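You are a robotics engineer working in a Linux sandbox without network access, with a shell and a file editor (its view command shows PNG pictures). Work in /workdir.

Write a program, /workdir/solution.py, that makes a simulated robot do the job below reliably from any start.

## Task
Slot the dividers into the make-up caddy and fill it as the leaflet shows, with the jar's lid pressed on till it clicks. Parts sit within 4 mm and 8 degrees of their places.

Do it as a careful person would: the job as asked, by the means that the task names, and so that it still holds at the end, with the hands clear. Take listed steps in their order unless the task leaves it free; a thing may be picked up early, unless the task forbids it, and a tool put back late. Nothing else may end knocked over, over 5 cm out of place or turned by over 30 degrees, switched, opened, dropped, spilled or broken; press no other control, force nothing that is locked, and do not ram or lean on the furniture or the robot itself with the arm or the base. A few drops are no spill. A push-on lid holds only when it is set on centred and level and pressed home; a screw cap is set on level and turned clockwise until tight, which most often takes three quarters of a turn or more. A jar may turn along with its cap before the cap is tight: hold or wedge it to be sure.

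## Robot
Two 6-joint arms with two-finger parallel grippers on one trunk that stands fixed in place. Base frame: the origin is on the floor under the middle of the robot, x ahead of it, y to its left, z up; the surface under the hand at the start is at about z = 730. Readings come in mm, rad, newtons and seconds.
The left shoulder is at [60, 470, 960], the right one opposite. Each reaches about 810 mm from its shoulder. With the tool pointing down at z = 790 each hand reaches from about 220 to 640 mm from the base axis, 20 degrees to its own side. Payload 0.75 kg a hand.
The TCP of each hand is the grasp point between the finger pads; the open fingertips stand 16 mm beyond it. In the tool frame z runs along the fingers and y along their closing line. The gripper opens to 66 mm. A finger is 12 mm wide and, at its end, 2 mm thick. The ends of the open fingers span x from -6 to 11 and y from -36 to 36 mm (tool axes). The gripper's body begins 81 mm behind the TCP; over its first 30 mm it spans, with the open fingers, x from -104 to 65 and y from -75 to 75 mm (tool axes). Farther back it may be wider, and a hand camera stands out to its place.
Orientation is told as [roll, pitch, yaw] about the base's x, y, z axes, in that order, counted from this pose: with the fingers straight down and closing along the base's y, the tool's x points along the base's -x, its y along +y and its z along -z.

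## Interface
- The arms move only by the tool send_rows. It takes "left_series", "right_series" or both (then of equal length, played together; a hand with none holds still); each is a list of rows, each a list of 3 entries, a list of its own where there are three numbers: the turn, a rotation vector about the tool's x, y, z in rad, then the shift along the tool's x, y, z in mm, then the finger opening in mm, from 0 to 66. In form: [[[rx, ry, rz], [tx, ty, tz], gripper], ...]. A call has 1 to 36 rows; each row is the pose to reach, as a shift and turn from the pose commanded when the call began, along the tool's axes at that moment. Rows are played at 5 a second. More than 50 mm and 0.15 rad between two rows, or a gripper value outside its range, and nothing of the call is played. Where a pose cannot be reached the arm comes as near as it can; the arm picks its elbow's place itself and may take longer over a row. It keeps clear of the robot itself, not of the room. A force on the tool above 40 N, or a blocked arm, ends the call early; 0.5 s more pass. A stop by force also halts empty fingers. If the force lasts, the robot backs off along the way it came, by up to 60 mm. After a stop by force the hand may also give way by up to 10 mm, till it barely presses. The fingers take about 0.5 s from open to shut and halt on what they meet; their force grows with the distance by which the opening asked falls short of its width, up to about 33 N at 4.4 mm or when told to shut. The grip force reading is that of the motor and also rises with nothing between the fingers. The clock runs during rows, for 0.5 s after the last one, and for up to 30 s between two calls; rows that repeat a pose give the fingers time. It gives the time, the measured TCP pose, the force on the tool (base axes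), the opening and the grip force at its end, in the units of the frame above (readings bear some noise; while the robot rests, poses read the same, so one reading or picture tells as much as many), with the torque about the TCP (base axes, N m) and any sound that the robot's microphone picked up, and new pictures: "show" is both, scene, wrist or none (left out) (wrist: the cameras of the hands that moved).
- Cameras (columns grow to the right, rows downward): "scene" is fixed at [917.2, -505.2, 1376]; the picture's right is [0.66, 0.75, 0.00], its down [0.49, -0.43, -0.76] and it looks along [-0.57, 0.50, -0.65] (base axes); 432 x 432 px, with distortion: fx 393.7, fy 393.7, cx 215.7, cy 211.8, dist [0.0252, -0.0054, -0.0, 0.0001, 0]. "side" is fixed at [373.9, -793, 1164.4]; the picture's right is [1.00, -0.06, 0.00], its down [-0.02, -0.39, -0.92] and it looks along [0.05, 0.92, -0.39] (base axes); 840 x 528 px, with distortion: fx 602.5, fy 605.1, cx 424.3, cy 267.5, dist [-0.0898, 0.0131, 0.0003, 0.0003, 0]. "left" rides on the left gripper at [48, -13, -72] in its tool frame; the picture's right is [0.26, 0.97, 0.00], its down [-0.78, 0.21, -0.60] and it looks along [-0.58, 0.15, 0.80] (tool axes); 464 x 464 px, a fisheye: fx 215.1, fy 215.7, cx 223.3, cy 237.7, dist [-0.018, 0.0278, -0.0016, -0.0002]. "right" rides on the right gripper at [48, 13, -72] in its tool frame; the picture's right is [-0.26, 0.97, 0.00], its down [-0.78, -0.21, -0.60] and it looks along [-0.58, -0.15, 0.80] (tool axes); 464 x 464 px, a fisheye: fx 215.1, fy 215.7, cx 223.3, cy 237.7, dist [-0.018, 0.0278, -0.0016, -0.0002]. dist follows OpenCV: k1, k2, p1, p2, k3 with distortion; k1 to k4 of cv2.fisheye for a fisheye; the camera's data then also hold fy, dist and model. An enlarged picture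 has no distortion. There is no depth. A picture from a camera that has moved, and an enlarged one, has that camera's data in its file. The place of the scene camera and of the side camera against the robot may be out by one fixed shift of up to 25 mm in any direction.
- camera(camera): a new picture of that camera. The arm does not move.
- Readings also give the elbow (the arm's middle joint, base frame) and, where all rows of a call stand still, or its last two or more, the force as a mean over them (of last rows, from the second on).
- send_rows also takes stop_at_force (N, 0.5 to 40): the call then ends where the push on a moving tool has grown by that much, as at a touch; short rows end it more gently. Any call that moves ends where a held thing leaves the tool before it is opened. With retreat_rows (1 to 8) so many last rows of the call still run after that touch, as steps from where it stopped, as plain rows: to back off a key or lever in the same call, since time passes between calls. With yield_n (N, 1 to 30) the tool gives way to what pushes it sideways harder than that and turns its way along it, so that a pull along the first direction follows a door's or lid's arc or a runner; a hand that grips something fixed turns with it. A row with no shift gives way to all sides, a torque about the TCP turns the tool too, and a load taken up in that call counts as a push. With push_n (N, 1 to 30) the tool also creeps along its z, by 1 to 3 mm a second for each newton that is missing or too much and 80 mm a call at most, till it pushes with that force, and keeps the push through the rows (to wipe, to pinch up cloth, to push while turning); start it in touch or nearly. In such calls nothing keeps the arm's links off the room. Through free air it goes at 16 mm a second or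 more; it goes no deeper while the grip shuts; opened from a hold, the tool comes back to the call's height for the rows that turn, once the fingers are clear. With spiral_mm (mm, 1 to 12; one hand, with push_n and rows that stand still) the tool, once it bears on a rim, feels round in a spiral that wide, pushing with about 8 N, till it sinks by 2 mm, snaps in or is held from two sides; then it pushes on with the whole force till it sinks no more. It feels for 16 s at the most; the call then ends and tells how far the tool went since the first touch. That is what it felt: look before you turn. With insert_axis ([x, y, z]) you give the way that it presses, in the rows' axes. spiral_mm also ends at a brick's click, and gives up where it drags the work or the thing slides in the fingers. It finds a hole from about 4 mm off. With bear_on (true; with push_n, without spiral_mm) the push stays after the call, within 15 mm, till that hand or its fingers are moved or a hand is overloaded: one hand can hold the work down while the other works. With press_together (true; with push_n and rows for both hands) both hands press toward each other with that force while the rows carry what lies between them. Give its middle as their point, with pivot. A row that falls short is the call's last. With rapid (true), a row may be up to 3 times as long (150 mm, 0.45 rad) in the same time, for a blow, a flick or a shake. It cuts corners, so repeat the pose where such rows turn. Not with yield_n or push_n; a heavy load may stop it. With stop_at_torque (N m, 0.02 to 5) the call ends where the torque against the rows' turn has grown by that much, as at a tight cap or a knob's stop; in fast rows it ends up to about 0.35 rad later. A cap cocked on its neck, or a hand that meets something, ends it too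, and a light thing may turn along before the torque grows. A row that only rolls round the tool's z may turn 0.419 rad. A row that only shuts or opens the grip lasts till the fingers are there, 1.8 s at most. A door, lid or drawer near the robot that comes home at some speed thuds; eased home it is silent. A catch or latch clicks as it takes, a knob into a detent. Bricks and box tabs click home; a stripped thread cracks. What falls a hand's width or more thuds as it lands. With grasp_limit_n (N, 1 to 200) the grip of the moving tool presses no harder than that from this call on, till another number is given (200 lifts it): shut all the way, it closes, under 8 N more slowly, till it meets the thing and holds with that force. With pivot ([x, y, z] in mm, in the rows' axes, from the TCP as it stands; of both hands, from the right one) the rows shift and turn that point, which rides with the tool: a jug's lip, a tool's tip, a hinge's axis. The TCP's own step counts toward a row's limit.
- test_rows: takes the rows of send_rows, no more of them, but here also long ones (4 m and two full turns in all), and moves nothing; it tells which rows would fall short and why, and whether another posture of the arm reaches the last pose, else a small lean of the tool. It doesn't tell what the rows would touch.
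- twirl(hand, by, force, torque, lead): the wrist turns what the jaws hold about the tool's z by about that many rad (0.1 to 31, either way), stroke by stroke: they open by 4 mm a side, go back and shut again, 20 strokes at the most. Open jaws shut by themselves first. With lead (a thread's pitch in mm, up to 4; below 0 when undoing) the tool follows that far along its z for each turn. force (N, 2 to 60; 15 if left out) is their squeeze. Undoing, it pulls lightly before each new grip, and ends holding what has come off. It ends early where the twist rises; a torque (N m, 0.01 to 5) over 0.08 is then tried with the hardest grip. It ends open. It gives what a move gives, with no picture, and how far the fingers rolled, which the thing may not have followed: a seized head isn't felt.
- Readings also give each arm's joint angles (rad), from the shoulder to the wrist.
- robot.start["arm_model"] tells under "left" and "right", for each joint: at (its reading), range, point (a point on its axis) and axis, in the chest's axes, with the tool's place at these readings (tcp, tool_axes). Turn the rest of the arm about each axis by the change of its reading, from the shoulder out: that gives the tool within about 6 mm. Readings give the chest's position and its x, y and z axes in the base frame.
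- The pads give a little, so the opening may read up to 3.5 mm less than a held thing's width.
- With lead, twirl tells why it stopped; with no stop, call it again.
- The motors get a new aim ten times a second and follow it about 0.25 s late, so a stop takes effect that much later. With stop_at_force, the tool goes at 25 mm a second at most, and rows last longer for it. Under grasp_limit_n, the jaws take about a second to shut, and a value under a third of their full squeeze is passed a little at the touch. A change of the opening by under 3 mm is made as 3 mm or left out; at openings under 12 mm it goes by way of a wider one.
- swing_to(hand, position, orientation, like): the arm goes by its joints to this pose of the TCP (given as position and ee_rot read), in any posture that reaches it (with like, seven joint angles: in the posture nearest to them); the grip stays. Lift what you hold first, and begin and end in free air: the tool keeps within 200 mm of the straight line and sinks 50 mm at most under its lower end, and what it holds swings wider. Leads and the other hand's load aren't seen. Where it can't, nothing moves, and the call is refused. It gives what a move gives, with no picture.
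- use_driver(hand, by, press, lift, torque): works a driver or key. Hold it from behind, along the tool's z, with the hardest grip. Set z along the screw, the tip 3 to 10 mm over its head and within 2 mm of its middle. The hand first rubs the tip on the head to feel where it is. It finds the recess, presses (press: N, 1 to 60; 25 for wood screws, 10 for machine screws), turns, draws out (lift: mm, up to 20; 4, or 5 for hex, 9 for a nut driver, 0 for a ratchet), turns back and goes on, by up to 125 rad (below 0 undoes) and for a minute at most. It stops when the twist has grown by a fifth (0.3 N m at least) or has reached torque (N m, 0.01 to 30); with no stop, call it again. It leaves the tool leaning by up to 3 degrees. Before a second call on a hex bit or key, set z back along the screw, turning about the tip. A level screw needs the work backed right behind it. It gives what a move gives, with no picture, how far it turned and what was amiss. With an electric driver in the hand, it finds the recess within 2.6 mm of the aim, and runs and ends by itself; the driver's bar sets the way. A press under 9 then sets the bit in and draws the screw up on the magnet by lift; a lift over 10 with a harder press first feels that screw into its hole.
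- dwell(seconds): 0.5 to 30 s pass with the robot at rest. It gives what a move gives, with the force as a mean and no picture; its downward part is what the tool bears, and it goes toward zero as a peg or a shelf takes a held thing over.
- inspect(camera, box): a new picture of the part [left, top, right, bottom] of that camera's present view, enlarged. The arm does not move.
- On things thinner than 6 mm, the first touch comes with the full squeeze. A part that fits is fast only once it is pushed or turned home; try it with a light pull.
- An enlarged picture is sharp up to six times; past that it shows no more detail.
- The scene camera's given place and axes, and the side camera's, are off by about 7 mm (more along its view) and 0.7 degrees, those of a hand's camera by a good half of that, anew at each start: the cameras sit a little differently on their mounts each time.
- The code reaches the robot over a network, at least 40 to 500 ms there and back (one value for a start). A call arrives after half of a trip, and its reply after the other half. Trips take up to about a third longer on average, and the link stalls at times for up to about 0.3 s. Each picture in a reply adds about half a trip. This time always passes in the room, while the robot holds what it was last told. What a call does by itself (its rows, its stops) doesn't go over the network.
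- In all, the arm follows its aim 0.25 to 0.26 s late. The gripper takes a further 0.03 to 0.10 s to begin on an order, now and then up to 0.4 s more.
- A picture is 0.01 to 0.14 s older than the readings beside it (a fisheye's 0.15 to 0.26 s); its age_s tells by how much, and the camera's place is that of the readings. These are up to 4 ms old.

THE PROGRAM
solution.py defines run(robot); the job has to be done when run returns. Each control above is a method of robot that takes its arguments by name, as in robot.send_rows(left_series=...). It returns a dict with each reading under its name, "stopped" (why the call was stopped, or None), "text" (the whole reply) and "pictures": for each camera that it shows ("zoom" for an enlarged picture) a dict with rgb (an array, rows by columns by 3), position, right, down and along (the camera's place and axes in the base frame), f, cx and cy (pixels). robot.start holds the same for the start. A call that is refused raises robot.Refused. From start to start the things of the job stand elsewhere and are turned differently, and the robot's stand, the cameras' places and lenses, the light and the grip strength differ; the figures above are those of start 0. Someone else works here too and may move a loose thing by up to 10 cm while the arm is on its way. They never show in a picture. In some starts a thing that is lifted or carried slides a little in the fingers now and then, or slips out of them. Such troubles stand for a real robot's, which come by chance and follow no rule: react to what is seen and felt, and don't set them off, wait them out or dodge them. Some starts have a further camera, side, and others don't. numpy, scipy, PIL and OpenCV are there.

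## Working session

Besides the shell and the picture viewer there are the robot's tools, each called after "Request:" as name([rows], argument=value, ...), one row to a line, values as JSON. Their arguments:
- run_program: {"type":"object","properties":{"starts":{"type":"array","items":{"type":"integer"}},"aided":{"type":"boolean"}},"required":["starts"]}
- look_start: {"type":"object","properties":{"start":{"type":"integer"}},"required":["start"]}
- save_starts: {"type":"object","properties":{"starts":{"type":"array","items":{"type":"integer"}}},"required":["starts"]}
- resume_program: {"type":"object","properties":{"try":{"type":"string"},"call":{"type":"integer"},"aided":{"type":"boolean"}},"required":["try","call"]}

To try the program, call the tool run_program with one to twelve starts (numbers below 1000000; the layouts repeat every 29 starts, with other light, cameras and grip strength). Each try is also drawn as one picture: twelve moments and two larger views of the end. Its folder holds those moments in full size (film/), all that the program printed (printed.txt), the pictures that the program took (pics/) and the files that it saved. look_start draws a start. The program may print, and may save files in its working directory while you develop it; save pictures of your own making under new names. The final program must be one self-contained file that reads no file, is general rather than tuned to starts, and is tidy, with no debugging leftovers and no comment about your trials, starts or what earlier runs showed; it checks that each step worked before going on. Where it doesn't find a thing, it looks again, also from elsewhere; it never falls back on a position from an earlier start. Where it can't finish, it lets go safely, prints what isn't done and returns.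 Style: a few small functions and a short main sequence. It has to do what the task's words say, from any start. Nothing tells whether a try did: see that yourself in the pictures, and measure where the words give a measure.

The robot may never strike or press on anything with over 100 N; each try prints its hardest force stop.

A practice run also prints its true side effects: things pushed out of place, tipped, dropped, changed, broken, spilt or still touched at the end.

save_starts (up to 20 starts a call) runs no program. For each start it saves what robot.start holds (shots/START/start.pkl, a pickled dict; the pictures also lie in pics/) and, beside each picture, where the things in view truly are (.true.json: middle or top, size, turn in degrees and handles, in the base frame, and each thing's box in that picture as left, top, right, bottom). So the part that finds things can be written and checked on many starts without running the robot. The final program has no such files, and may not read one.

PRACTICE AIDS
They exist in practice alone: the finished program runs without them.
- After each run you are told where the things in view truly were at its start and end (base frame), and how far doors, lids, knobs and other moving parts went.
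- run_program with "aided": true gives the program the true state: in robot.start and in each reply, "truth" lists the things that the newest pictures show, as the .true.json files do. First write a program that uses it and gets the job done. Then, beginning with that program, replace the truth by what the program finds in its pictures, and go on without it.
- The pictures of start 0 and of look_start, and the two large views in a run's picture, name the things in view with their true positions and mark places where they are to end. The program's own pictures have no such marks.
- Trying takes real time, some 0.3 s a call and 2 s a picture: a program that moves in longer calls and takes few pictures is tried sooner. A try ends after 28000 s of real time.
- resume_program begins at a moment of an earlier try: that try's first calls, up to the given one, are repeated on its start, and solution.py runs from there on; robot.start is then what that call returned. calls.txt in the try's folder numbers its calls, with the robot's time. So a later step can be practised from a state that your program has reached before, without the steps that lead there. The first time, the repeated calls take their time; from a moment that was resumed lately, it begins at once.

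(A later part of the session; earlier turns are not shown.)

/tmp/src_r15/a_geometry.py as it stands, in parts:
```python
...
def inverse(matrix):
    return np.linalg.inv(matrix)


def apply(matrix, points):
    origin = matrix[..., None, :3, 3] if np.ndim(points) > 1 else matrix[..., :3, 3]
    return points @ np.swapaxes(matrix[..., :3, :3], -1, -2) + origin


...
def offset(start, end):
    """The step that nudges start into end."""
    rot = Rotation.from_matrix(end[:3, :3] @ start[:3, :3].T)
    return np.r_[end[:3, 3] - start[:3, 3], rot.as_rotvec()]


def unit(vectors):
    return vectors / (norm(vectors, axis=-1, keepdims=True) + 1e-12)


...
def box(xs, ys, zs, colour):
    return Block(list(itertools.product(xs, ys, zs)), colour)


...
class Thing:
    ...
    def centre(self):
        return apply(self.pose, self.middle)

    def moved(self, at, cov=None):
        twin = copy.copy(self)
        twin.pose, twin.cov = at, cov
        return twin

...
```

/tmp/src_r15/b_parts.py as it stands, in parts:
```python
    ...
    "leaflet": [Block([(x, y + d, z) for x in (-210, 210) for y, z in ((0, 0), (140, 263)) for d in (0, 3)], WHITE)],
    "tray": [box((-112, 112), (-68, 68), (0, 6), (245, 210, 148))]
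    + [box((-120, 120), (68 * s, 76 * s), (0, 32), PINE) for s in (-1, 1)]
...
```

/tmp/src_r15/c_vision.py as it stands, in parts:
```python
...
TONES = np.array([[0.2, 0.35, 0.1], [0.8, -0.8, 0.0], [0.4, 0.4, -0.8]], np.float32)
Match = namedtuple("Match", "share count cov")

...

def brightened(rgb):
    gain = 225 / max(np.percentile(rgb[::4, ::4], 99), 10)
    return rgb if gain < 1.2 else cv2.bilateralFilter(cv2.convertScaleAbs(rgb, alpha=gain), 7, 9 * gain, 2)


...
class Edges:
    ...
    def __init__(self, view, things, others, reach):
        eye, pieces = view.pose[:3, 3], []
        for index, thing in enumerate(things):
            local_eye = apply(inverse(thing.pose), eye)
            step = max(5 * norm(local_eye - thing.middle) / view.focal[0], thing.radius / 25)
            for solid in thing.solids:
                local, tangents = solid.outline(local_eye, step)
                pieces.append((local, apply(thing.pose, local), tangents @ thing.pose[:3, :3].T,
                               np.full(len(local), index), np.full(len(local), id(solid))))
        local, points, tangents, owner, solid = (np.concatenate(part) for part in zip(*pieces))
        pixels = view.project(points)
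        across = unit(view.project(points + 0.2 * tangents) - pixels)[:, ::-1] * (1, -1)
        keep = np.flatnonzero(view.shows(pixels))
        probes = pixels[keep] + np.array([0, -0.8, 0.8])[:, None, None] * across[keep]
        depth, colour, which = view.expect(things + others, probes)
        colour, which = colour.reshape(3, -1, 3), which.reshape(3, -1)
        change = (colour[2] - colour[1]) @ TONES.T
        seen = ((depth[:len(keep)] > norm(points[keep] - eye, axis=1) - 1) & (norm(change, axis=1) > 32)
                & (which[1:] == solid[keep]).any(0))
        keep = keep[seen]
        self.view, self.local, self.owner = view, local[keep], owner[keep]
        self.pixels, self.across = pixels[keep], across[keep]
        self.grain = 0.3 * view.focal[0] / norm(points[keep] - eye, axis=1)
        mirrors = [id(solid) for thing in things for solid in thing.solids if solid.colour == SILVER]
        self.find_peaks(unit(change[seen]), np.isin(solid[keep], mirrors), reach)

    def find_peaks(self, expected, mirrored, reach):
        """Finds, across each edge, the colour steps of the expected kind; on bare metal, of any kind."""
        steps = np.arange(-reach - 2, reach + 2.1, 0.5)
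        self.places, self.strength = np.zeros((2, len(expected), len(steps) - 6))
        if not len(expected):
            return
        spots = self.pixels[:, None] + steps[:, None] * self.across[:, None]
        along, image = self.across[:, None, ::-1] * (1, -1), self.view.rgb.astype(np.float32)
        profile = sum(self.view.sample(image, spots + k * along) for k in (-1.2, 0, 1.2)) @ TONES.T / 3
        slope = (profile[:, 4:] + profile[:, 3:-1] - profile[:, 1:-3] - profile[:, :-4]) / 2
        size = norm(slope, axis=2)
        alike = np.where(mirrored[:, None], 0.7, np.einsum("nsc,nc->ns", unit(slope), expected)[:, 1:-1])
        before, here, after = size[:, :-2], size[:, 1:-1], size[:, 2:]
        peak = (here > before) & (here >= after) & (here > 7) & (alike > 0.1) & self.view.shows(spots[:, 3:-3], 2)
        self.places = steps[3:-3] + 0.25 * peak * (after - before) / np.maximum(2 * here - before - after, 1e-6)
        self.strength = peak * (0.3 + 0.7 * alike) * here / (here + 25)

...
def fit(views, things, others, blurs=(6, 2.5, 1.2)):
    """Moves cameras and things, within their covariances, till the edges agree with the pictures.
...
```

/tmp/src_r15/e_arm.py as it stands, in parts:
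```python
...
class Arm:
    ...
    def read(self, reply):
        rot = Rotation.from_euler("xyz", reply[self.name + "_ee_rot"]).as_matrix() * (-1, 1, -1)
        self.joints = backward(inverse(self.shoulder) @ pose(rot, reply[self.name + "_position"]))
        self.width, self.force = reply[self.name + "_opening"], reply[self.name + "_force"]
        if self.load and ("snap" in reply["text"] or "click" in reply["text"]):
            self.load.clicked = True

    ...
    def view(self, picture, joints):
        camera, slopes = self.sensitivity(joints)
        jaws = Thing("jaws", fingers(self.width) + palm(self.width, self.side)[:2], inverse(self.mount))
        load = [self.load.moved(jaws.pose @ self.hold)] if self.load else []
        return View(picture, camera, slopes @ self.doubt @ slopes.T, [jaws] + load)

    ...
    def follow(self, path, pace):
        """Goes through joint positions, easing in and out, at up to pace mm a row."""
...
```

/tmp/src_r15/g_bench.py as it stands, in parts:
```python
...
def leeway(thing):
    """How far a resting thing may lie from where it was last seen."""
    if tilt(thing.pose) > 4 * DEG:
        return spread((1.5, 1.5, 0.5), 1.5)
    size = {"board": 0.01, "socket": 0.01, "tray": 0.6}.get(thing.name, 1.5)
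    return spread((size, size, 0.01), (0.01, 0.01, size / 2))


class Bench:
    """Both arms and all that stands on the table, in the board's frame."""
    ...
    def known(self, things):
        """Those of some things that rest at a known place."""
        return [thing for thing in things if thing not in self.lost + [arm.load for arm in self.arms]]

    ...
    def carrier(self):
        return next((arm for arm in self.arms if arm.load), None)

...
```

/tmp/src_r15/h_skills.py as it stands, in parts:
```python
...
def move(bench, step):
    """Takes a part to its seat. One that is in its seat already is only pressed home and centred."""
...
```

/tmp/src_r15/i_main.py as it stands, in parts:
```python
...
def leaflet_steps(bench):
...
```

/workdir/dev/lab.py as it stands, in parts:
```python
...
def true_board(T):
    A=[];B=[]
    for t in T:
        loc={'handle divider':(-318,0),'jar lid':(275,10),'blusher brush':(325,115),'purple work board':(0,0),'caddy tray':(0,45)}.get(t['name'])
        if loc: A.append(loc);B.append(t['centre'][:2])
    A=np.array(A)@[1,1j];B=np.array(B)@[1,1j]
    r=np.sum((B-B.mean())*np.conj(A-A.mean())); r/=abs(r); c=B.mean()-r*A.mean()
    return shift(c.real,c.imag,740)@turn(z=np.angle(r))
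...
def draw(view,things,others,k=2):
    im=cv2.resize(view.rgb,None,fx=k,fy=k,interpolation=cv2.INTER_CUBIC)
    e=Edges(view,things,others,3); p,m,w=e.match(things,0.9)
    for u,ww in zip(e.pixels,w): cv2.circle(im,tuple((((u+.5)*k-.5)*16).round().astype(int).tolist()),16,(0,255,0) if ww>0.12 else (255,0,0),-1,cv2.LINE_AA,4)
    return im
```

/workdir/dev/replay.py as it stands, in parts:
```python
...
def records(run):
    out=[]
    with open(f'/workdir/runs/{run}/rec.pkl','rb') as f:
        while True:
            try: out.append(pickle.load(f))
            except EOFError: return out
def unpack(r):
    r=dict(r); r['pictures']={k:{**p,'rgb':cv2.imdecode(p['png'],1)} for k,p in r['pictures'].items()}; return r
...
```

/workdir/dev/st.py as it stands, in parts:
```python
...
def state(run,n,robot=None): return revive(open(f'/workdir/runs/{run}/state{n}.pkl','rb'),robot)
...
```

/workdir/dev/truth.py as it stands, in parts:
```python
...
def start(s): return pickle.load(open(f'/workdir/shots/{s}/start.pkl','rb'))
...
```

View /workdir/view/a.png

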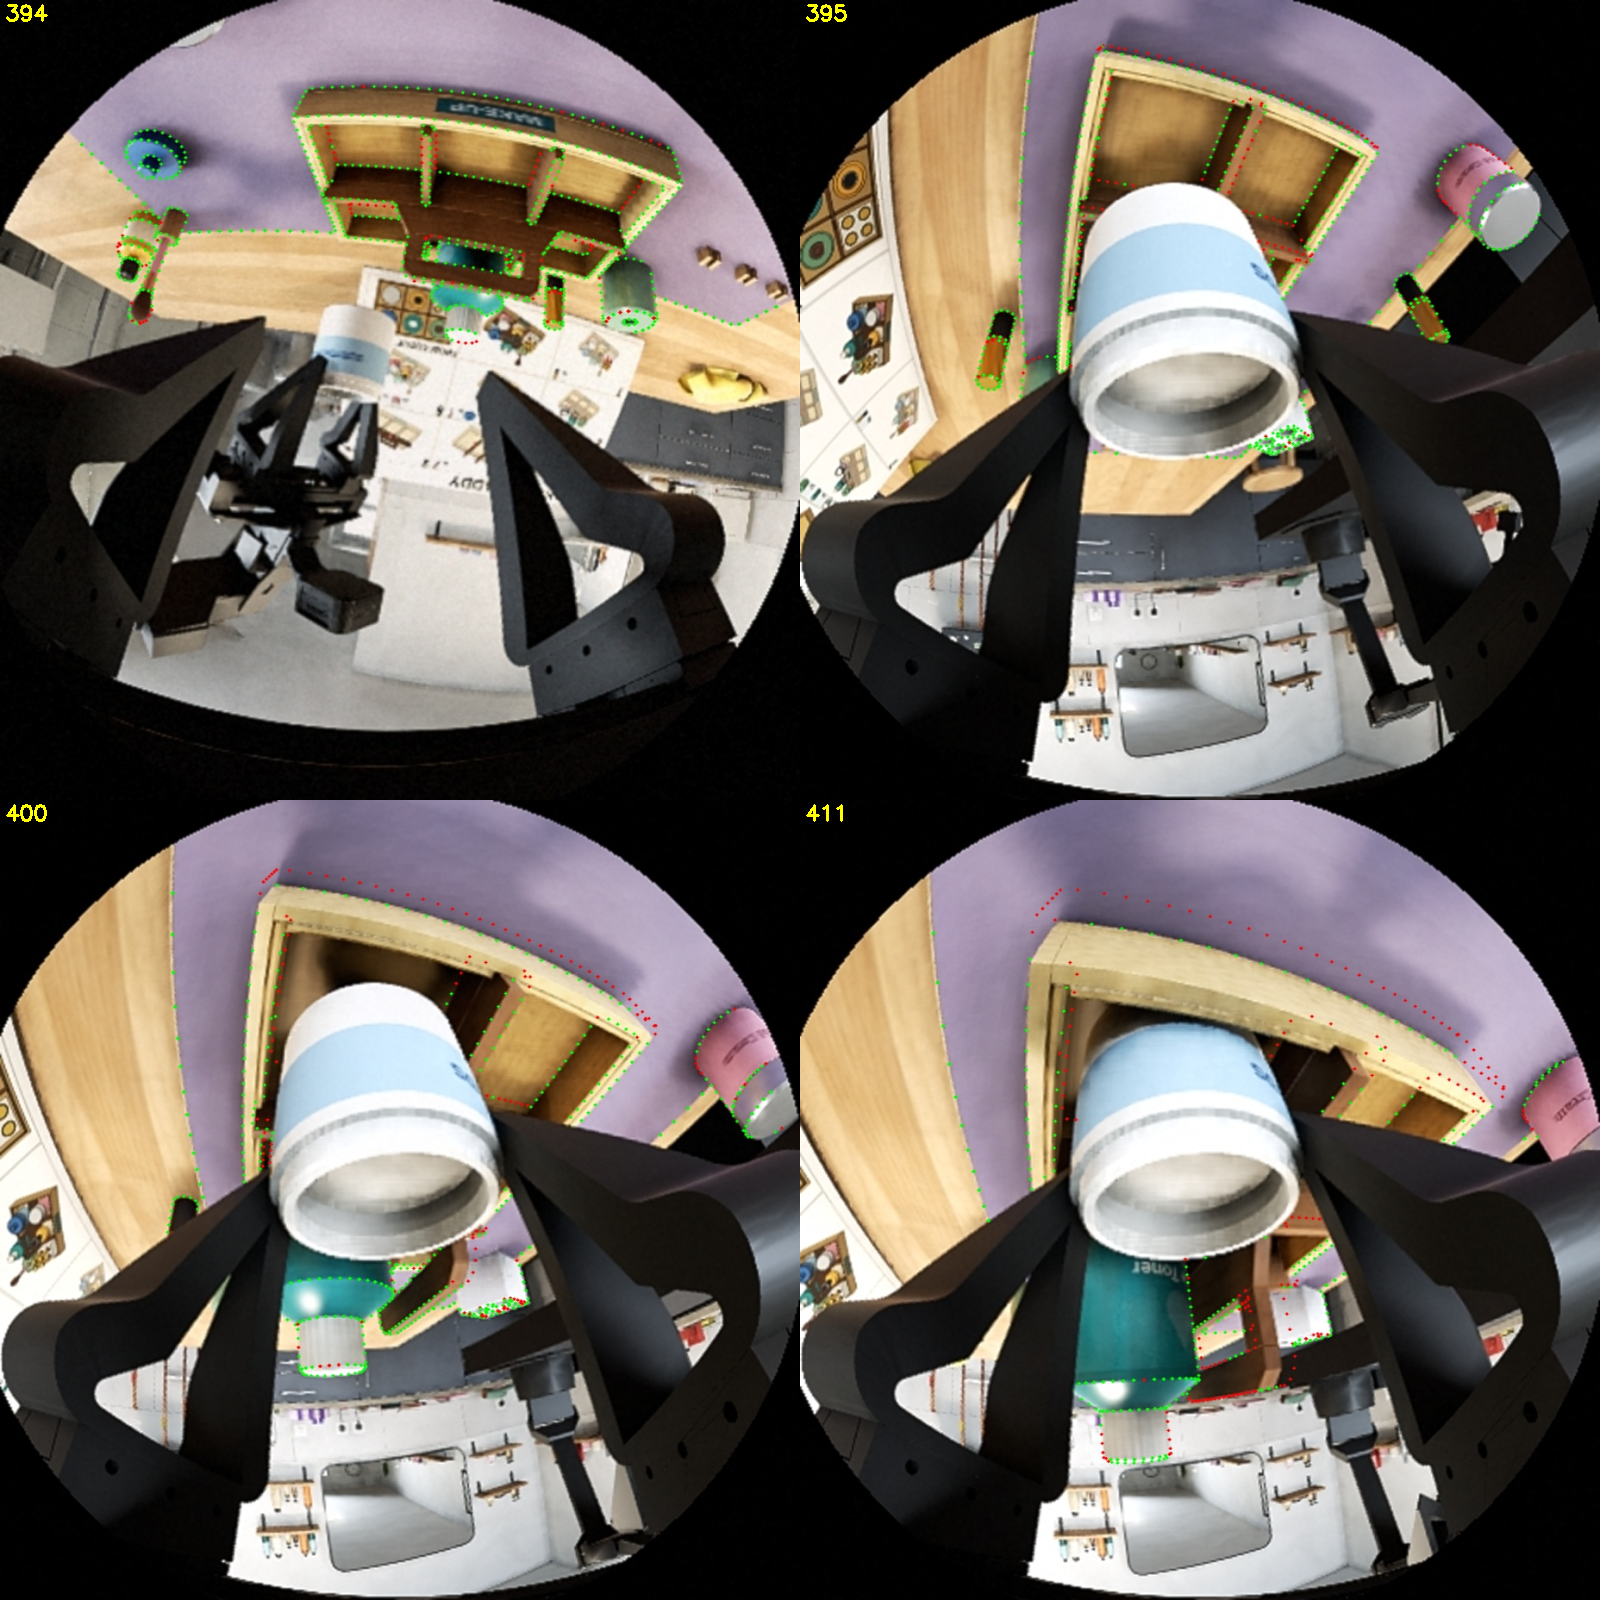

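```bash
cd /workdir/dev; cat replay.py lab.py cases.py t33.py ev.py sub.py; ls /tmp/src_*; du -sh ../runs/*  | tail -30 | awk '{printf "%s %s; ",$1,$2}'; df -h /workdir | tail -1
```

```text
"""replay a recorded run through the current code as far as calls agree: from replay import *"""
from world import *
import pickle
def records(run):
    out=[]
    with open(f'/workdir/runs/{run}/rec.pkl','rb') as f:
        while True:
            try: out.append(pickle.load(f))
            except EOFError: return out
def unpack(r):
    r=dict(r); r['pictures']={k:{**p,'rgb':cv2.imdecode(p['png'],1)} for k,p in r['pictures'].items()}; return r
class Replay:
    class Refused(Exception): pass
    def __init__(s,run): s.R=records(run); s.start=unpack(s.R[0][2]); s.i=0
    def __getattr__(s,name):
        def call(**kw):
            s.i+=1; assert s.R[s.i][0]==name,(s.i,name,s.R[s.i][0]); return unpack(s.R[s.i][2])
        return call
time.sleep=lambda s:None
np.set_printoptions(precision=1, suppress=True, linewidth=220)
import os; os.environ['OPENBLAS_NUM_THREADS']='1'
import glob,time,sys
from truth import *
import truth
for _f in sorted(glob.glob(os.environ.get('SRC','/workdir/src')+'/*.py')): exec(compile(open(_f).read(),_f,'exec'))
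def campose(c): return pose(np.c_[c['right'],c['down'],c['along']],c['position'])
def ortho(T): return pose(Rotation.from_matrix(T[:3,:3]).as_matrix(),T[:3,3])
def true_board(T):
    A=[];B=[]
    for t in T:
        loc={'handle divider':(-318,0),'jar lid':(275,10),'blusher brush':(325,115),'purple work board':(0,0),'caddy tray':(0,45)}.get(t['name'])
        if loc: A.append(loc);B.append(t['centre'][:2])
    A=np.array(A)@[1,1j];B=np.array(B)@[1,1j]
    r=np.sum((B-B.mean())*np.conj(A-A.mean())); r/=abs(r); c=B.mean()-r*A.mean()
    return shift(c.real,c.imag,740)@turn(z=np.angle(r))
def true_things(s):
    T=truth.things(s); B=true_board(T)
    out=[Thing('board',SHAPES['board'],B),Thing('tray',SHAPES['tray'],B@shift(0,45,0))]
    for t in T:
        if t['name'] in SHAPES and t['tilt']==0:
            out.append(Thing(t['name'],SHAPES[t['name']],shift(*t['centre'][:2],t['foot_top_z'][0])@turn(z=t['yaw']*DEG)))
    for t in out: t.cov=spread((.4,.4,.02),(.02,.02,.3))
    out[0].cov=spread(.01,.001)
    return out,[Thing('table',SHAPES['table'],B)]
def draw(view,things,others,k=2):
    im=cv2.resize(view.rgb,None,fx=k,fy=k,interpolation=cv2.INTER_CUBIC)
    e=Edges(view,things,others,3); p,m,w=e.match(things,0.9)
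    for u,ww in zip(e.pixels,w): cv2.circle(im,tuple((((u+.5)*k-.5)*16).round().astype(int).tolist()),16,(0,255,0) if ww>0.12 else (255,0,0),-1,cv2.LINE_AA,4)
    return im
"""python cases.py RUN : replays each move of a run with its own code; saves the bench before each examine / sight -> RUN/cases.pkl"""
import sys,os,io,pickle,cv2,time,re
run_=sys.argv[1]; D=f'/workdir/runs/{run_}'; os.makedirs(f'/tmp/rp_{run_}',exist_ok=True); os.chdir(f'/tmp/rp_{run_}'); time.sleep=lambda s:None
exec(open(f'{D}/solution.py').read())
Dev.overlay=False; Dev.log=open('log.txt','w'); F=open(f'{D}/rec.pkl','rb'); R=[]
while True:
    try: R.append(pickle.load(F))
    except EOFError: break
def un(r): return {**r,'pictures':{k:{**p,'rgb':cv2.imdecode(p['png'],1)} for k,p in r['pictures'].items()}}
class Replay(Recorder):
    class Refused(Exception): pass
    def __init__(s): s.start=un(R[0][2])
    def __getattr__(s,name):
        def call(**kw):
            if name=='send_rows':
                (k,rows),=kw.items(); j=Dev.calls+1
                while R[j][0]==name:
                    if k in R[j][1] and R[j][1][k][0][2]==rows[0][2]: Dev.calls=j; break
                    j+=1
                return next(R[j][2] for j in range(Dev.calls,0,-1) if R[j][0]==name)
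            while R[Dev.calls+1][0]=='send_rows':
                Dev.calls+=1; [a.read(R[Dev.calls][2]) for a in b.arms if a.name+'_series' in R[Dev.calls][1]]
            Dev.calls+=1; assert R[Dev.calls][0]==name and R[Dev.calls][1]['camera']==kw['camera']; return un(R[Dev.calls][2])
        return call
out=[]
class Lean(Saver):
    def persistent_id(s,o): return 'NONE' if isinstance(o,(Block,Drum,View)) or isinstance(o,np.ndarray) and o.size>400 else super().persistent_id(o)
def keep(kind):
    def f(b,*a):
        buf=io.BytesIO(); Lean(buf).dump((b,*a)); out.append((kind,next(j for j in range(Dev.calls,len(R)) if R[j+1][0]!='send_rows'),buf.getvalue()))
    return f
wrap(Bench,'examine',None,keep('examine')); wrap(globals(),'sight',None,keep('sight')); bad=0
for m in re.finditer(r'^\[(\d+) .*MOVE (.*) to (.*)',open(f'{D}/log.txt').read(),re.M):
    if m[3]=='board': continue
    Dev.calls=int(m[1]); b=load_state(f'{D}/state{m[1]}.pkl',Replay())
    st=[s for s in leaflet_steps(b) if s.part.name==m[2] and (s.part not in b.seated or s.part.name not in ('short divider','gold lipstick'))]
    try: move(b,st[0])
    except Exception: bad+=1
with open(f'{D}/cases.pkl','wb') as f:
    for o in out: pickle.dump(o,f)
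print(run_,len(out),'bad',bad)
"""python t33.py TAG RUN... : examine on saved cases; error of the part's middle in its base's frame -> /tmp/ex_TAG_RUN.pkl"""
from st import *
def cases(run):
    with open(f'/workdir/runs/{run}/cases.pkl','rb') as f:
        while True:
            try: yield pickle.load(f)
            except EOFError: return
if __name__=='__main__':
  only=os.environ.get('ONLY','')
  for run in sys.argv[2:]:
    T=Tape(run); out=[]; Bi=inverse(true_board(T.start['truth']))
    for kind,n,blob in cases(run):
        if kind!='examine': continue
        T.i=n; b,arm,part=revive(io.BytesIO(blob),T)[:3]
        if only not in part.name or norm(arm.tool()[:2,3]-(0,45))>130: continue
        try: b.examine(arm,part)
        except Trouble: print(run,n,'trouble'); continue
        except AssertionError: continue
        tr=T.R[T.i][2]['truth']; cs=[(apply(Bi,np.array(t['centre'])),t['tilt']) for t in tr if t['name']==part.name]
        if not cs: continue
        c,tl=min(cs,key=lambda c:norm(c[0]-part.centre()))
        out.append((part.name,n,part.centre()-c,tilt(part.pose)/DEG-tl,bool(b.carrier()),b.dbg[0][0]))
    pickle.dump(out,open(f'/tmp/ex_{sys.argv[1]}_{run}.pkl','wb'))
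"""python ev.py RUN... : end errors (tray frame) and things that moved while another part was being handled"""
import sys,pickle,re,numpy as np
def recs(run):
    out=[]
    with open(f'/workdir/runs/{run}/rec.pkl','rb') as f:
        while True:
            try: n,k,d=pickle.load(f); d['pictures']=list(d['pictures']); out.append((n,k,d))
            except EOFError: return out
GO={'short divider':[(38,0),(-38,0)],'handle divider':[(0,0)],'toner bottle':[(0,35.5)],'cotton pad jar':[(76,35.5)],'jar lid':[(76,35.5)],'brush stand':[(-76,35.5)],'blusher brush':[(-76,35.5)],'cold cream jar':[(76,-35.5)],'cologne bottle':[(0,-35.5)],'lipstick holder':[(-76,-35.5)],'gold lipstick':[(-76+a,-35.5+b) for a in(-14.5,14.5) for b in(-14.5,14.5)]}
Z={'short divider':764,'handle divider':794,'lipstick holder':772,'gold lipstick':807,'brush stand':774,'blusher brush':827,'cotton pad jar':775,'toner bottle':805,'cologne bottle':788,'cold cream jar':775,'jar lid':812}
if __name__=='__main__':
  for run in sys.argv[1:]:
    R=recs(run); last={}; tray0=None
    moves=[(int(m[1]),m[2]) for m in re.finditer(r'^\[(\d+) .*MOVE (.*) to',open(f'/workdir/runs/{run}/log.txt').read(),re.M)]
    ev=[]
    for i,(n,k,d) in enumerate(R):
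        if n=='send_rows': continue
        cur=([m for c,m in moves if c<i] or [''])[-1]; now={}
        for t in d.get('truth',[]): now.setdefault(t['name'],[]).append(t)
        for name,ts in now.items():
            if name in last and name!=cur and len(ts)<=len(last[name]):
                for t in ts:
                    dd=min(np.linalg.norm(np.subtract(t['centre'],o['centre'])) for o in last[name])
                    if dd>3.5: ev.append(f'{i}:{name} {dd:.0f}mm (during {cur[:8]})')
            if len(ts)>=len(last.get(name,[])): last[name]=ts
        tray0=tray0 or last.get('caddy tray')
    tr=last['caddy tray'][0]; c=complex(*tr['centre'][:2]); r=np.exp(1j*np.radians(tr['yaw'])); s=''
    for name,gs in GO.items():
        for t in last.get(name,[]):
            p=(complex(*t['centre'][:2])-c)/r; e=min((p-complex(*g) for g in gs),key=abs); dz=t['centre'][2]-Z[name]
            s+=f" {name.split()[-1][:3]}{abs(e):.1f}"+(f'z{dz:+.0f}' if dz else '')+(f"t{t['tilt']:.0f}" if t['tilt'] else '')
    print(run,'tray moved %.0f'%np.linalg.norm(np.subtract(tr['centre'],tray0[0]['centre'])),'|',s); print('    ',*ev)
def sub(p,*pairs):
    p='/workdir/'+(p if '/' in p else 'src/'+p); s=open(p).read()
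    for a,b in zip(pairs[::2],pairs[1::2]):
        assert s.count(a)==1,(p,a,s.count(a)); s=s.replace(a,b)
    open(p,'w').write(s)
/tmp/src_a:
a_geometry.py
b_parts.py
c_vision.py
d_search.py
e_arm.py
f_plan.py
g_bench.py
h_skills.py
i_main.py

/tmp/src_ctx4a:
a_geometry.py
b_parts.py
c_vision.py
d_search.py
e_arm.py
f_plan.py
g_bench.py
h_skills.py
i_main.py

/tmp/src_r12:
a_geometry.py
b_parts.py
c_vision.py
d_search.py
e_arm.py
f_plan.py
g_bench.py
h_skills.py
i_main.py

/tmp/src_r15:
a_geometry.py
b_parts.py
c_vision.py
d_search.py
e_arm.py
f_plan.py
g_bench.py
h_skills.py
i_main.py
13M ../runs/010_start8; 24M ../runs/011_start1; 83M ../runs/011_start17; 55M ../runs/011_start22; 244M ../runs/011_start8; 299M ../runs/013_start0; 405M ../runs/013_start1; 334M ../runs/013_start11; 309M ../runs/013_start17; 339M ../runs/013_start2; 331M ../runs/013_start20; 311M ../runs/013_start22; 618M ../runs/013_start3; 329M ../runs/013_start4; 334M ../runs/013_start5; 316M ../runs/013_start6; 313M ../runs/013_start7; 4.2M ../runs/014_start1; 118M ../runs/015_start100; 328M ../runs/015_start101; 587M ../runs/015_start102; 221M ../runs/015_start103; 382M ../runs/015_start105; 344M ../runs/015_start106; 199M ../runs/015_start108; 452M ../runs/015_start110; 340M ../runs/015_start111; 407M ../runs/015_start96; 417M ../runs/015_start97; 415M ../runs/015_start99; /dev/vda        252G   13G   70G  15% /
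```

```bash
cd /workdir/dev; cp -r ../src /tmp/src_ctx7a; cat > track.py <<'EOF'
"""python track.py TAG RUN... : replays each move with the current code; tray error and part-vs-tray error at every look -> /tmp/tk_TAG_RUN.pkl"""
from st import *
import re
class Rep:
    class Refused(Exception): pass
    def __init__(s,run): s.R=records(run); s.start=unpack(s.R[0][2]); s.i=0
    def send_rows(s,**kw):
        R=s.R; (k,rows),=kw.items(); j=s.i+1
        while R[j][0]=='send_rows':
            if k in R[j][1] and R[j][1][k][0][2]==rows[0][2]: s.i=j; break
            j+=1
        return next(R[j][2] for j in range(s.i,0,-1) if R[j][0]=='send_rows')
    def pic(s,name,camera):
        R=s.R
        while R[s.i+1][0]=='send_rows':
            s.i+=1; [a.read(R[s.i][2]) for a in s.b.arms if a.name+'_series' in R[s.i][1]]
        s.i+=1; assert R[s.i][0]==name and R[s.i][1]['camera']==camera; return unpack(R[s.i][2])
    def camera(s,camera): return s.pic('camera',camera)
    def inspect(s,camera,box): return s.pic('inspect',camera)
def moves(run):
    for m in re.finditer(r'^\[(\d+) .*MOVE (.*) to (.*)',open(f'/workdir/runs/{run}/log.txt').read(),re.M):
        if m[3]!='board': yield int(m[1]),m[2]
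def step_of(b,name): return [s for s in leaflet_steps(b) if s.part.name==name and (s.part not in b.seated or s.part.name not in ('short divider','gold lipstick'))][0]
if __name__=='__main__':
  reg,exa=Bench.register,Bench.examine
  Bench.travel=lambda b,arm,goal: arm.follow(np.array([goal]),400)
  def true(name,near):
    cs=[apply(Bi,np.array(t['centre'])) for t in T.R[T.i][2].get('truth',[]) if t['name']==name]
    if cs: last[name]=min(cs,key=lambda c:norm(c-near))
    return last[name] if cs or name=='caddy tray' else None
  def register(b,arm,*a):
    v,m=reg(b,arm,*a); ds=[m[t] for t in m if 'divider' in t.name and t in b.seated]
    out.append(('reg',T.i,v.fisheye,(b.tray.centre()-true('caddy tray',0))[:2],m[b.tray].share,m[b.tray].count,sum(d.share*d.count for d in ds),sum(d.count for d in ds))); return v,m
  def examine(b,arm,part):
    exa(b,arm,part); c=true(part.name,part.centre())
    if c is not None and norm(c[:2]-(0,45))<130: out.append(('exa',T.i,part.name,part.centre()-c-(b.tray.centre()-true('caddy tray',0))*(1,1,0),bool(b.carrier())))
  Bench.register,Bench.examine=register,examine
  for run in sys.argv[2:]:
    T=Rep(run); out=[]; last={}; Bi=inverse(true_board(T.start['truth'])); true('caddy tray',0); bad=0
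    for n,name in list(moves(run))[:int(os.environ.get('N',16))]:
        T.i=n; T.b=b=state(run,n,T)
        try: move(b,step_of(b,name))
        except (AssertionError,Trouble,IndexError): bad+=1
    pickle.dump(out,open(f'/tmp/tk_{sys.argv[1]}_{run}.pkl','wb'))
EOF
cat > trackrep.py <<'EOF'
import sys,glob,pickle,numpy as np
from numpy.linalg import norm
D={t:{(f.split(f'tk_{t}_')[1][:-4],o[0],o[1]):o for f in glob.glob(f'/tmp/tk_{t}_0*.pkl') for o in pickle.load(open(f,'rb'))} for t in sys.argv[1:]}
keys=sorted(set.intersection(*[set(d) for d in D.values()]))
q=lambda a:' '.join('%.2f'%v for v in (np.sqrt(np.mean(np.square(a))),*np.percentile(a,(90,98,100))))
for t,d in D.items():
    r=[d[k] for k in keys if k[1]=='reg']; e=[d[k] for k in keys if k[1]=='exa']
    print(t,len(d),len(keys),'tray',q([norm(o[3]) for o in r]),'| share %.3f div %.3f'%(sum(o[4]*o[5] for o in r)/sum(o[5] for o in r),sum(o[6] for o in r)/sum(o[7] for o in r)),'| held',q([norm(o[3][:2]) for o in e if o[4]]),'| left',q([norm(o[3][:2]) for o in e if not o[4]]),'| z',q([abs(o[3][2]) for o in e]))
    w=sorted([k for k in keys if k[1]=='exa'],key=lambda k:-norm(d[k][3]))[:6]; print('    ',*[f'{k[0][9:]}:{k[2]} {d[k][2][:7]} {norm(d[k][3]):.1f}' for k in w])
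EOF
cat > trackall.sh <<'EOF'
#!/bin/bash
# trackall.sh TAG : frozen copy of src
rm -rf /tmp/src_tk_$1 /tmp/tk_$1_0*; cp -r ${2:-/workdir/src} /tmp/src_tk_$1; cd /workdir/dev; export SRC=/tmp/src_tk_$1
python track.py $1 015_start99 015_start96 015_start101 015_start102 & python track.py $1 015_start106 015_start110 015_start111 015_start97 015_start105; wait
EOF
chmod +x trackall.sh; time ./trackall.sh a; python trackrep.py a
```

```text
a 1070 1070 tray 0.98 1.62 2.26 3.12 | share 0.872 div 0.709 | held 2.05 1.49 2.83 26.61 | left 0.87 1.17 1.70 1.86 | z 14.20 1.20 2.03 169.04
     106:429 cold cr 171.1 111:359 lipstic 155.3 111:230 cotton  55.3 111:292 jar lid 52.0 111:417 lipstic 51.2 111:35 short d 3.4Traceback (most recent call last):
  File "/workdir/dev/track.py", line 39, in <module>
    T=Rep(run); out=[]; last={}; Bi=inverse(true_board(T.start['truth'])); true('caddy tray',0); bad=0
                                                                           ~~~~^^^^^^^^^^^^^^^^
  File "/workdir/dev/track.py", line 30, in true
    return last[name] if cs or name=='caddy tray' else None
           ~~~~^^^^^^
KeyError: 'caddy tray'
Traceback (most recent call last):
  File "/workdir/dev/track.py", line 39, in <module>
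    T=Rep(run); out=[]; last={}; Bi=inverse(true_board(T.start['truth'])); true('caddy tray',0); bad=0
                                                                           ~~~~^^^^^^^^^^^^^^^^
  File "/workdir/dev/track.py", line 30, in true
    return last[name] if cs or name=='caddy tray' else None
           ~~~~^^^^^^
KeyError: 'caddy tray'

real	5m33.236s
user	5m12.602s
sys	0m5.667s
```

```bash
cd /workdir/dev; sed -i "s/last={}; Bi/last={'caddy tray':np.array([0,45,16.])}; Bi/" track.py
sed -i "s/^q=lambda/keys=[k for k in keys if k[1]=='reg' or min(norm(d[k][3]) for d in D.values())<12]\nq=lambda/" trackrep.py
sed -i 's/^python track.*/python track.py $1 015_start99 015_start96 015_start102 \& python track.py $1 015_start110 015_start97 015_start105; wait/' trackall.sh
time ./trackall.sh a; python trackrep.py a
```

```text
a 1993 1989 tray 1.29 1.66 3.51 7.84 | share 0.858 div 0.684 | held 1.35 1.39 4.35 8.69 | left 0.91 1.37 1.80 1.86 | z 0.59 0.92 1.35 2.54
     99:415 cotton  8.7 99:412 cotton  8.6 99:418 cotton  8.5 99:408 cotton  7.6 99:405 cotton  6.5 105:529 lipstic 6.3
real	5m38.928s
user	9m59.839s
sys	0m8.672s
```

```bash
cd /workdir/dev; rm -rf /tmp/vb /tmp/vc; cp -r ../src /tmp/vb; cp -r ../src /tmp/vc; python - <<'EOF'
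def sub(p,*pairs):
    s=open(p).read()
    for a,b in zip(pairs[::2],pairs[1::2]):
        assert s.count(a)==1,(p,a,s.count(a)); s=s.replace(a,b)
    open(p,'w').write(s)
sub('/tmp/vb/c_vision.py',
'def brightened(rgb):','''def contrast(one, other):
    """The kind of step from one colour to another, as a direction. For shading alone, it is the first axis."""
    return unit(np.log((other + 40) / (one + 40)) @ TONES.T)


def brightened(rgb):''',
'unit(change[seen])','contrast(*colour[1:, seen])',
'''(-1.2, 0, 1.2)) @ TONES.T / 3
        slope = (profile[:, 4:] + profile[:, 3:-1] - profile[:, 1:-3] - profile[:, :-4]) / 2
        size = norm(slope, axis=2)''','''(-1.2, 0, 1.2)) / 6
        left, right = profile[:, 1:-3] + profile[:, :-4], profile[:, 4:] + profile[:, 3:-1]
        size = norm((right - left) @ TONES.T, axis=2)''',
'unit(slope), expected','contrast(left, right), expected')
EOF
cp /tmp/vb/c_vision.py /tmp/vc/; sed -i 's/(alike > 0.1)/(alike > 0.2)/; s/(0.3 + 0.7 \* alike)/alike/' /tmp/vc/c_vision.py
time ./trackall.sh b /tmp/vb; python trackrep.py a b
```

```text
a 1993 1935 tray 1.24 1.64 3.25 7.61 | share 0.859 div 0.685 | held 1.31 1.39 4.27 8.69 | left 0.91 1.47 1.83 1.86 | z 0.59 0.94 1.36 2.54
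     99:415 cotton  8.7 99:412 cotton  8.6 99:408 cotton  7.6 99:405 cotton  6.5 105:529 lipstic 6.3 105:496 lipstic 6.2
b 1939 1935 tray 1.31 1.72 4.05 7.43 | share 0.848 div 0.668 | held 1.33 1.41 4.55 7.71 | left 1.16 1.44 1.90 6.36 | z 0.58 0.91 1.38 2.53
     99:408 cotton  7.7 99:412 cotton  6.7 99:405 cotton  6.5 99:415 cotton  6.4 105:529 lipstic 6.3 105:496 lipstic 6.1
real	5m25.781s
user	9m38.226s
sys	0m7.583s
```

```bash
cd /workdir/dev; ./trackall.sh c /tmp/vc; python trackrep.py a b c
```

```text
a 1993 1876 tray 1.25 1.64 3.29 7.61 | share 0.863 div 0.685 | held 1.28 1.38 4.08 8.69 | left 0.91 1.43 1.84 1.86 | z 0.59 0.94 1.34 2.54
     99:415 cotton  8.7 99:412 cotton  8.6 99:408 cotton  7.6 99:405 cotton  6.5 105:529 lipstic 6.3 105:596 lipstic 5.8
b 1939 1876 tray 1.28 1.69 3.91 7.43 | share 0.853 div 0.668 | held 1.27 1.40 4.25 7.71 | left 1.18 1.40 1.91 6.36 | z 0.58 0.92 1.37 2.53
     99:408 cotton  7.7 99:412 cotton  6.7 99:405 cotton  6.5 99:415 cotton  6.4 105:529 lipstic 6.3 96:130 short d 5.9
c 1897 1876 tray 1.28 1.71 3.74 7.42 | share 0.831 div 0.644 | held 1.23 1.43 3.93 7.73 | left 1.24 1.57 1.94 6.99 | z 1.93 0.89 1.45 36.41
     102:583 gold li 36.6 96:588 gold li 22.2 99:408 cotton  7.7 99:415 cotton  7.0 99:405 cotton  6.5 105:529 lipstic 6.3
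```

```bash
cd /workdir/dev; cat > t44.py <<'EOF'
"""upto(run, n): bench just before the picture of call n is registered"""
from track import *
class Stop(Exception): pass
def upto(run,n):
    reg,trav=Bench.register,Bench.travel; got=[]
    Bench.travel=lambda b,arm,goal: arm.follow(np.array([goal]),400)
    T=Rep(run)
    def register(b,*a):
        if T.i>=n: got.extend(a); raise Stop
        return reg(b,*a)
    Bench.register=register
    m,name=[x for x in moves(run) if x[0]<n][-1]; T.i=m; T.b=b=state(run,m,T)
    try: move(b,step_of(b,name))
    except Stop: pass
    Bench.register,Bench.travel=reg,trav
    return b,*got[:3],T
def crop(v,things,others,box,k=6):
    im=draw(v,things,others,k); return im[box[1]*k:box[3]*k,box[0]*k:box[2]*k]
if __name__=='__main__':
    b,arm,pic,joints,T=upto('015_start99',395)
    th=b.known(b.fixtures+b.parts); box=(150,10,350,130); ims=[crop(arm.view(pic,joints),th,b.known(b.scenery),box,4)]
    v=arm.view(pic,joints); tw=[t.moved(t.pose,leeway(t)) for t in th]; c0=v.pose
    print(np.sqrt(np.diag(v.cov))*(1,1,1,57,57,57))
    for blurs in ((7,),(7,3),(7,3,1.2),(3,1.2),(1.2,)):
        v=arm.view(pic,joints); tw=[t.moved(t.pose,leeway(t)) for t in th]
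        m=fit([v],tw,b.known(b.scenery),blurs); print(blurs,offset(th[1].pose,tw[1].pose)*(1,1,1,57,57,57),offset(c0,v.pose)*(1,1,1,57,57,57),m[tw[1]][:2],m[v][:2])
        ims.append(crop(v,tw,b.known(b.scenery),box,4))
    cv2.imwrite('/workdir/view/a.png',np.vstack([np.hstack(ims[i:i+2]) for i in (0,2,4)])[...,::-1])
EOF
rm -f ../view/a.png; python t44.py
```

```text
[0.9 1.  0.8 0.2 0.2 0.2]
(7,) [ 0.4  0.1  0.  -0.   0.  -0. ] [-0.4 -0.3 -0.3 -0.   0.   0.1] (np.float64(0.7438423645320197), 202) (np.float64(0.8072669826224329), 632)
(7, 3) [ 1.   0.2 -0.  -0.   0.  -0.1] [-0.7 -0.1 -0.6 -0.1  0.   0.1] (np.float64(0.748792270531401), 206) (np.float64(0.8201892744479495), 633)
(7, 3, 1.2) [ 1.7  0.3  0.  -0.   0.  -0.1] [-1.1  0.  -0.7 -0.1  0.   0.1] (np.float64(0.7345971563981043), 210) (np.float64(0.8194662480376766), 636)
(3, 1.2) [ 1.7  0.3  0.  -0.   0.  -0.1] [-1.1  0.  -0.7 -0.1  0.   0.1] (np.float64(0.7393364928909952), 210) (np.float64(0.822884012539185), 637)
(1.2,) [ 0.3  0.2  0.  -0.  -0.  -0.1] [ 0.2 -0.1 -0.6 -0.1  0.   0.1] (np.float64(0.7389162561576355), 202) (np.float64(0.8167456556082149), 632)
```

View /workdir/view/a.png

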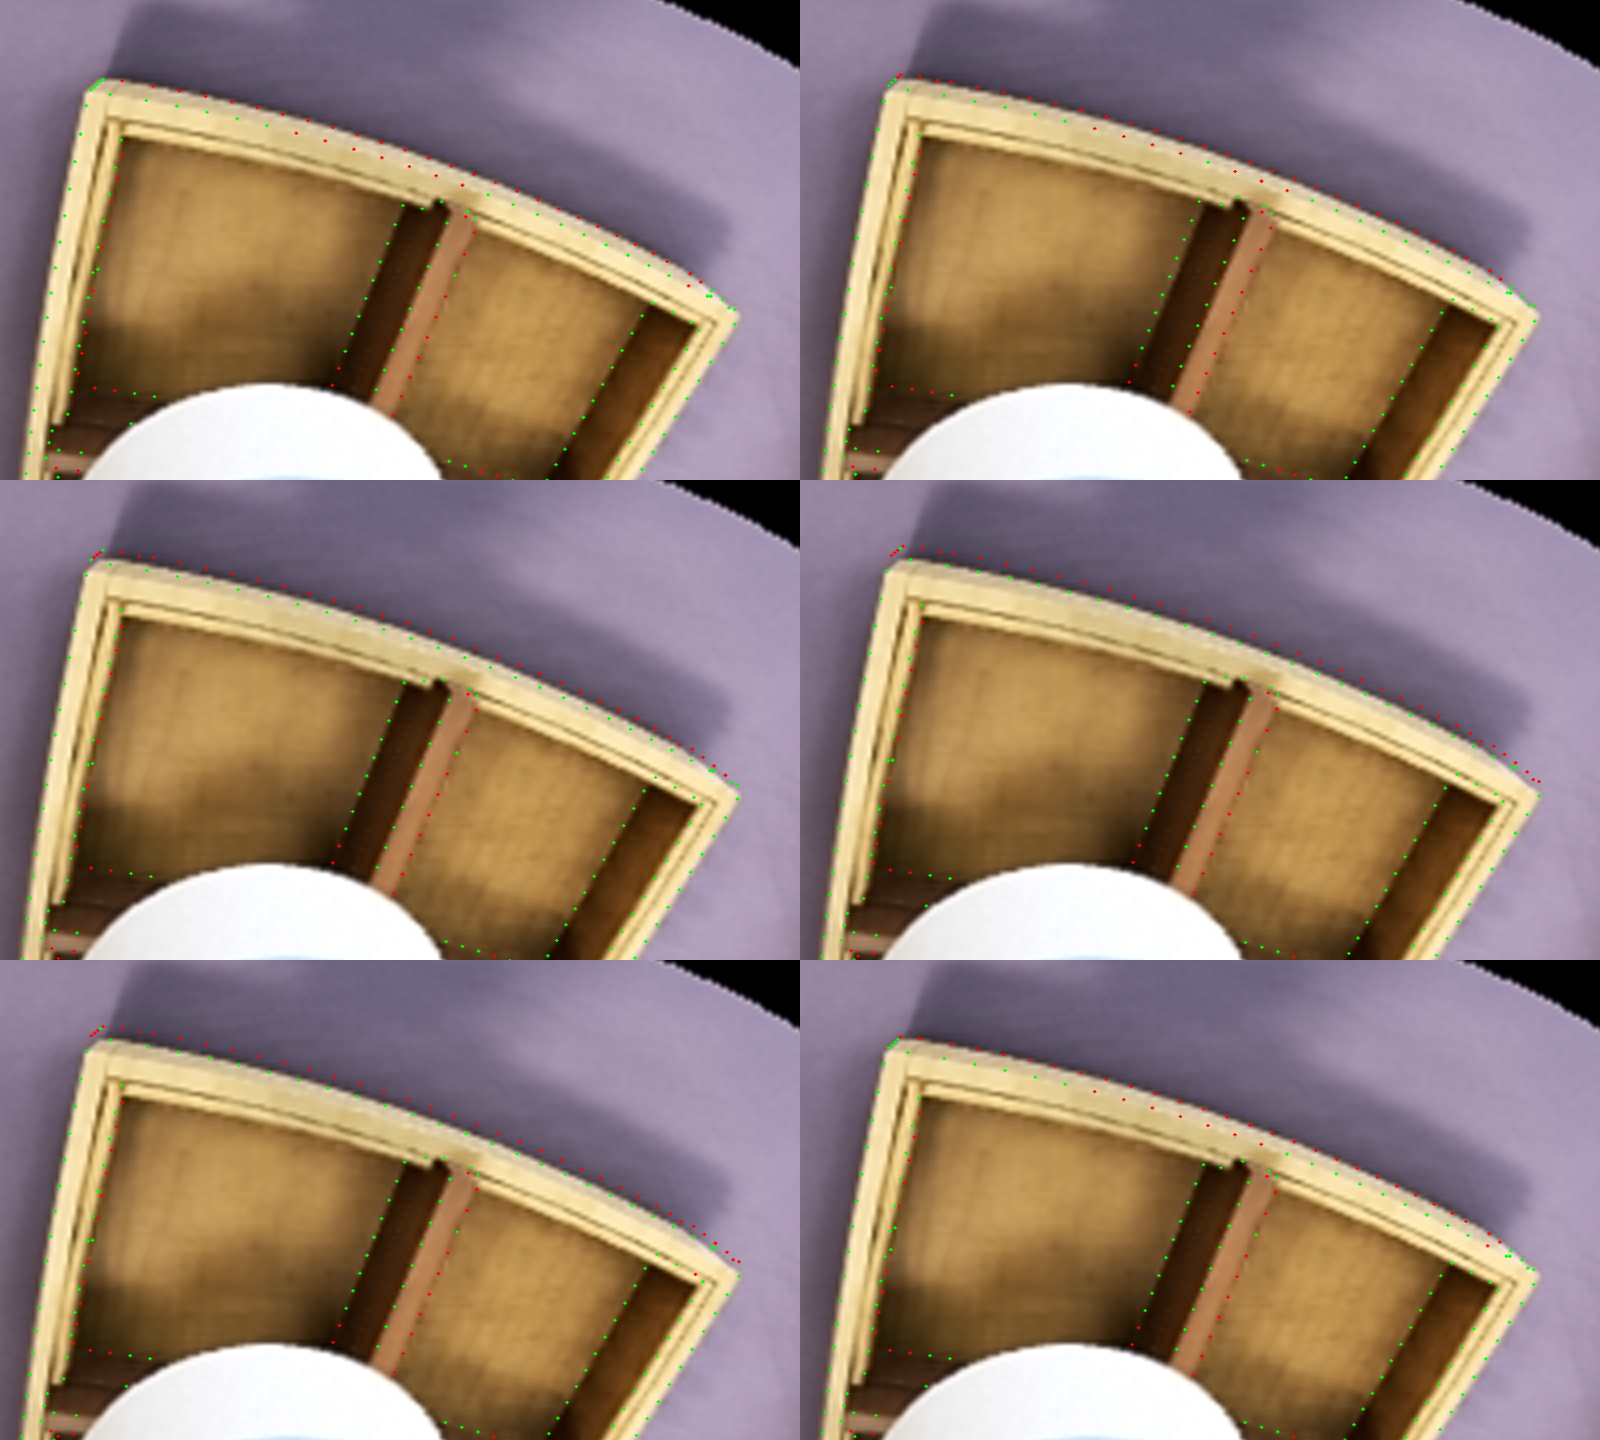

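```bash
cd /workdir/dev; cat > sub.py <<'EOF'
def sub(p,*pairs):
    p=p if p[0]=='/' else '/workdir/'+(p if '/' in p else 'src/'+p); s=open(p).read()
    for a,b in zip(pairs[::2],pairs[1::2]):
        assert s.count(a)==1,(p,a,s.count(a)); s=s.replace(a,b)
    open(p,'w').write(s)
EOF
rm -rf /tmp/vd /tmp/ve; cp -r ../src /tmp/vd; python - <<'EOF'
from sub import sub
sub('/tmp/vd/c_vision.py',
'''        self.find_peaks(unit(change[seen]),''','''        changes = (colour[2, seen] - np.multiply.outer(SHADOWS, colour[1, seen])) @ TONES.T
        self.find_peaks(unit(changes),''',
'Match = named','SHADOWS = (0.68, 1, 1.47)\nMatch = named',
'np.zeros((2, len(expected), len','np.zeros((2, len(mirrored), len',
'if not len(expected)','if not len(mirrored)',
'np.einsum("nsc,nc->ns", unit(slope), expected)','np.einsum("nsc,knc->kns", unit(slope), expected).max(0)')
import shutil; shutil.copytree('/tmp/vd','/tmp/ve')
sub('/tmp/ve/b_parts.py','(245, 210, 148)','(185, 148, 92)')
EOF
./trackall.sh d /tmp/vd; python trackrep.py a d
```

```text
a 1993 1960 tray 1.30 1.66 3.59 7.84 | share 0.859 div 0.685 | held 1.36 1.39 4.37 8.69 | left 0.87 1.23 1.71 1.86 | z 0.59 0.93 1.36 2.54
     99:415 cotton  8.7 99:412 cotton  8.6 99:418 cotton  8.5 99:408 cotton  7.6 99:405 cotton  6.5 105:529 lipstic 6.3
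d 1967 1960 tray 1.09 1.58 2.88 7.41 | share 0.879 div 0.701 | held 1.03 1.28 2.41 5.94 | left 0.80 1.13 1.65 1.92 | z 1.62 0.94 1.28 35.48
     102:583 gold li 35.5 105:529 lipstic 6.4 105:496 lipstic 6.2 105:596 lipstic 5.9 105:562 lipstic 5.8 96:579 gold li 5.5
```

```bash
cd /workdir/dev; ./trackall.sh e /tmp/ve; python trackrep.py a d e
```

```text
a 1993 1946 tray 1.30 1.65 3.60 7.84 | share 0.859 div 0.685 | held 1.36 1.40 4.38 8.69 | left 0.88 1.26 1.72 1.86 | z 1.11 0.94 1.40 22.30
     96:582 gold li 22.4 99:415 cotton  8.7 99:412 cotton  8.6 99:418 cotton  8.5 99:408 cotton  7.6 99:405 cotton  6.5
d 1967 1946 tray 1.09 1.57 2.88 7.41 | share 0.879 div 0.701 | held 1.03 1.29 2.44 5.94 | left 0.81 1.15 1.66 1.92 | z 1.81 0.95 1.33 35.48
     102:583 gold li 35.5 96:582 gold li 18.6 105:529 lipstic 6.4 105:496 lipstic 6.2 105:596 lipstic 5.9 105:562 lipstic 5.8
e 1964 1946 tray 1.21 1.62 3.37 7.17 | share 0.937 div 0.756 | held 1.18 1.33 4.21 5.92 | left 0.82 1.25 1.53 1.81 | z 1.61 0.95 1.31 35.03
     102:583 gold li 35.0 105:529 lipstic 6.3 105:496 lipstic 6.2 96:130 short d 6.0 96:133 short d 6.0 105:596 lipstic 5.9
```

```bash
cd /workdir/dev; cat > trackrep2.py <<'EOF'
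import sys,glob,pickle,numpy as np,itertools
from numpy.linalg import norm
for t in sys.argv[1:]:
  for f in sorted(glob.glob(f'/tmp/tk_{t}_0*.pkl')):
    O=pickle.load(open(f,'rb')); s=''
    for kind,lim in (('reg',2.8),('exa',3)):
      for bad,g in itertools.groupby([o for o in O if o[0]==kind],key=lambda o:norm(o[3])>lim):
        g=list(g)
        if bad: s+=f" {'T' if kind=='reg' else g[0][2][:5]}{g[0][1]}-{g[-1][1]}:{max((o[3] for o in g),key=norm).round().astype(int)}".replace('  ',' ')
    print(t,f.split('start')[1][:-4],s)
EOF
python trackrep2.py a d e
```

```text
a 102  short33-33:[-44  2 96]
a 105  T293-293:[-3 0] T318-318:[-3 0] T325-326:[-3 0] T330-337:[-3 0] T383-383:[-3 0] T386-393:[-3 0] T396-396:[-3 0] T400-400:[-3 0] lipst461-596:[-55 38 74]
a 110 
a 96  T78-91:[1 4] T126-126:[-1 -3] short79-91:[ 0 -4 0] brush286-286:[-10 -29 99] gold 582-582:[ -1  1 -22]
a 97  T172-172:[-5 0]
a 99  T400-454:[8 1] cotto401-418:[-9 0 0]
d 102  short33-33:[-44  2 96] gold 583-583:[-1 0 35]
d 105  T318-318:[-3 0] T326-326:[-3 0] T330-337:[-3 0] T383-383:[-3 0] T386-393:[-3 0] T396-396:[-3 0] lipst461-596:[-49 31 64]
d 110 
d 96  T78-91:[1 4] short79-91:[ 0 -4 0] brush286-286:[-10 -29 99] gold 579-582:[ -1  1 -19]
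d 97  T172-172:[-5 0]
d 99  T425-454:[7 0]
e 102  short33-33:[-45  3 96] gold 583-583:[-1 -1 35]
e 105  T86-96:[-5 0] T318-318:[-3 1] T323-326:[-3 1] T330-337:[-3 0] T383-383:[-3 0] T386-386:[-3 0] T393-396:[-3 0] T400-400:[-3 0] short87-93:[5 0 0] lipst461-596:[-49 31 64]
e 110 
e 96  T78-91:[1 4] T126-137:[ 0 -6] short79-91:[ 0 -4 0] short127-133:[0 6 1] brush286-286:[-10 -29 99] gold 579-579:[1 1 5]
e 97  T172-172:[-5 0]
e 99  T425-450:[7 0] T454-454:[3 0] short292-292:[2 1 2]
```

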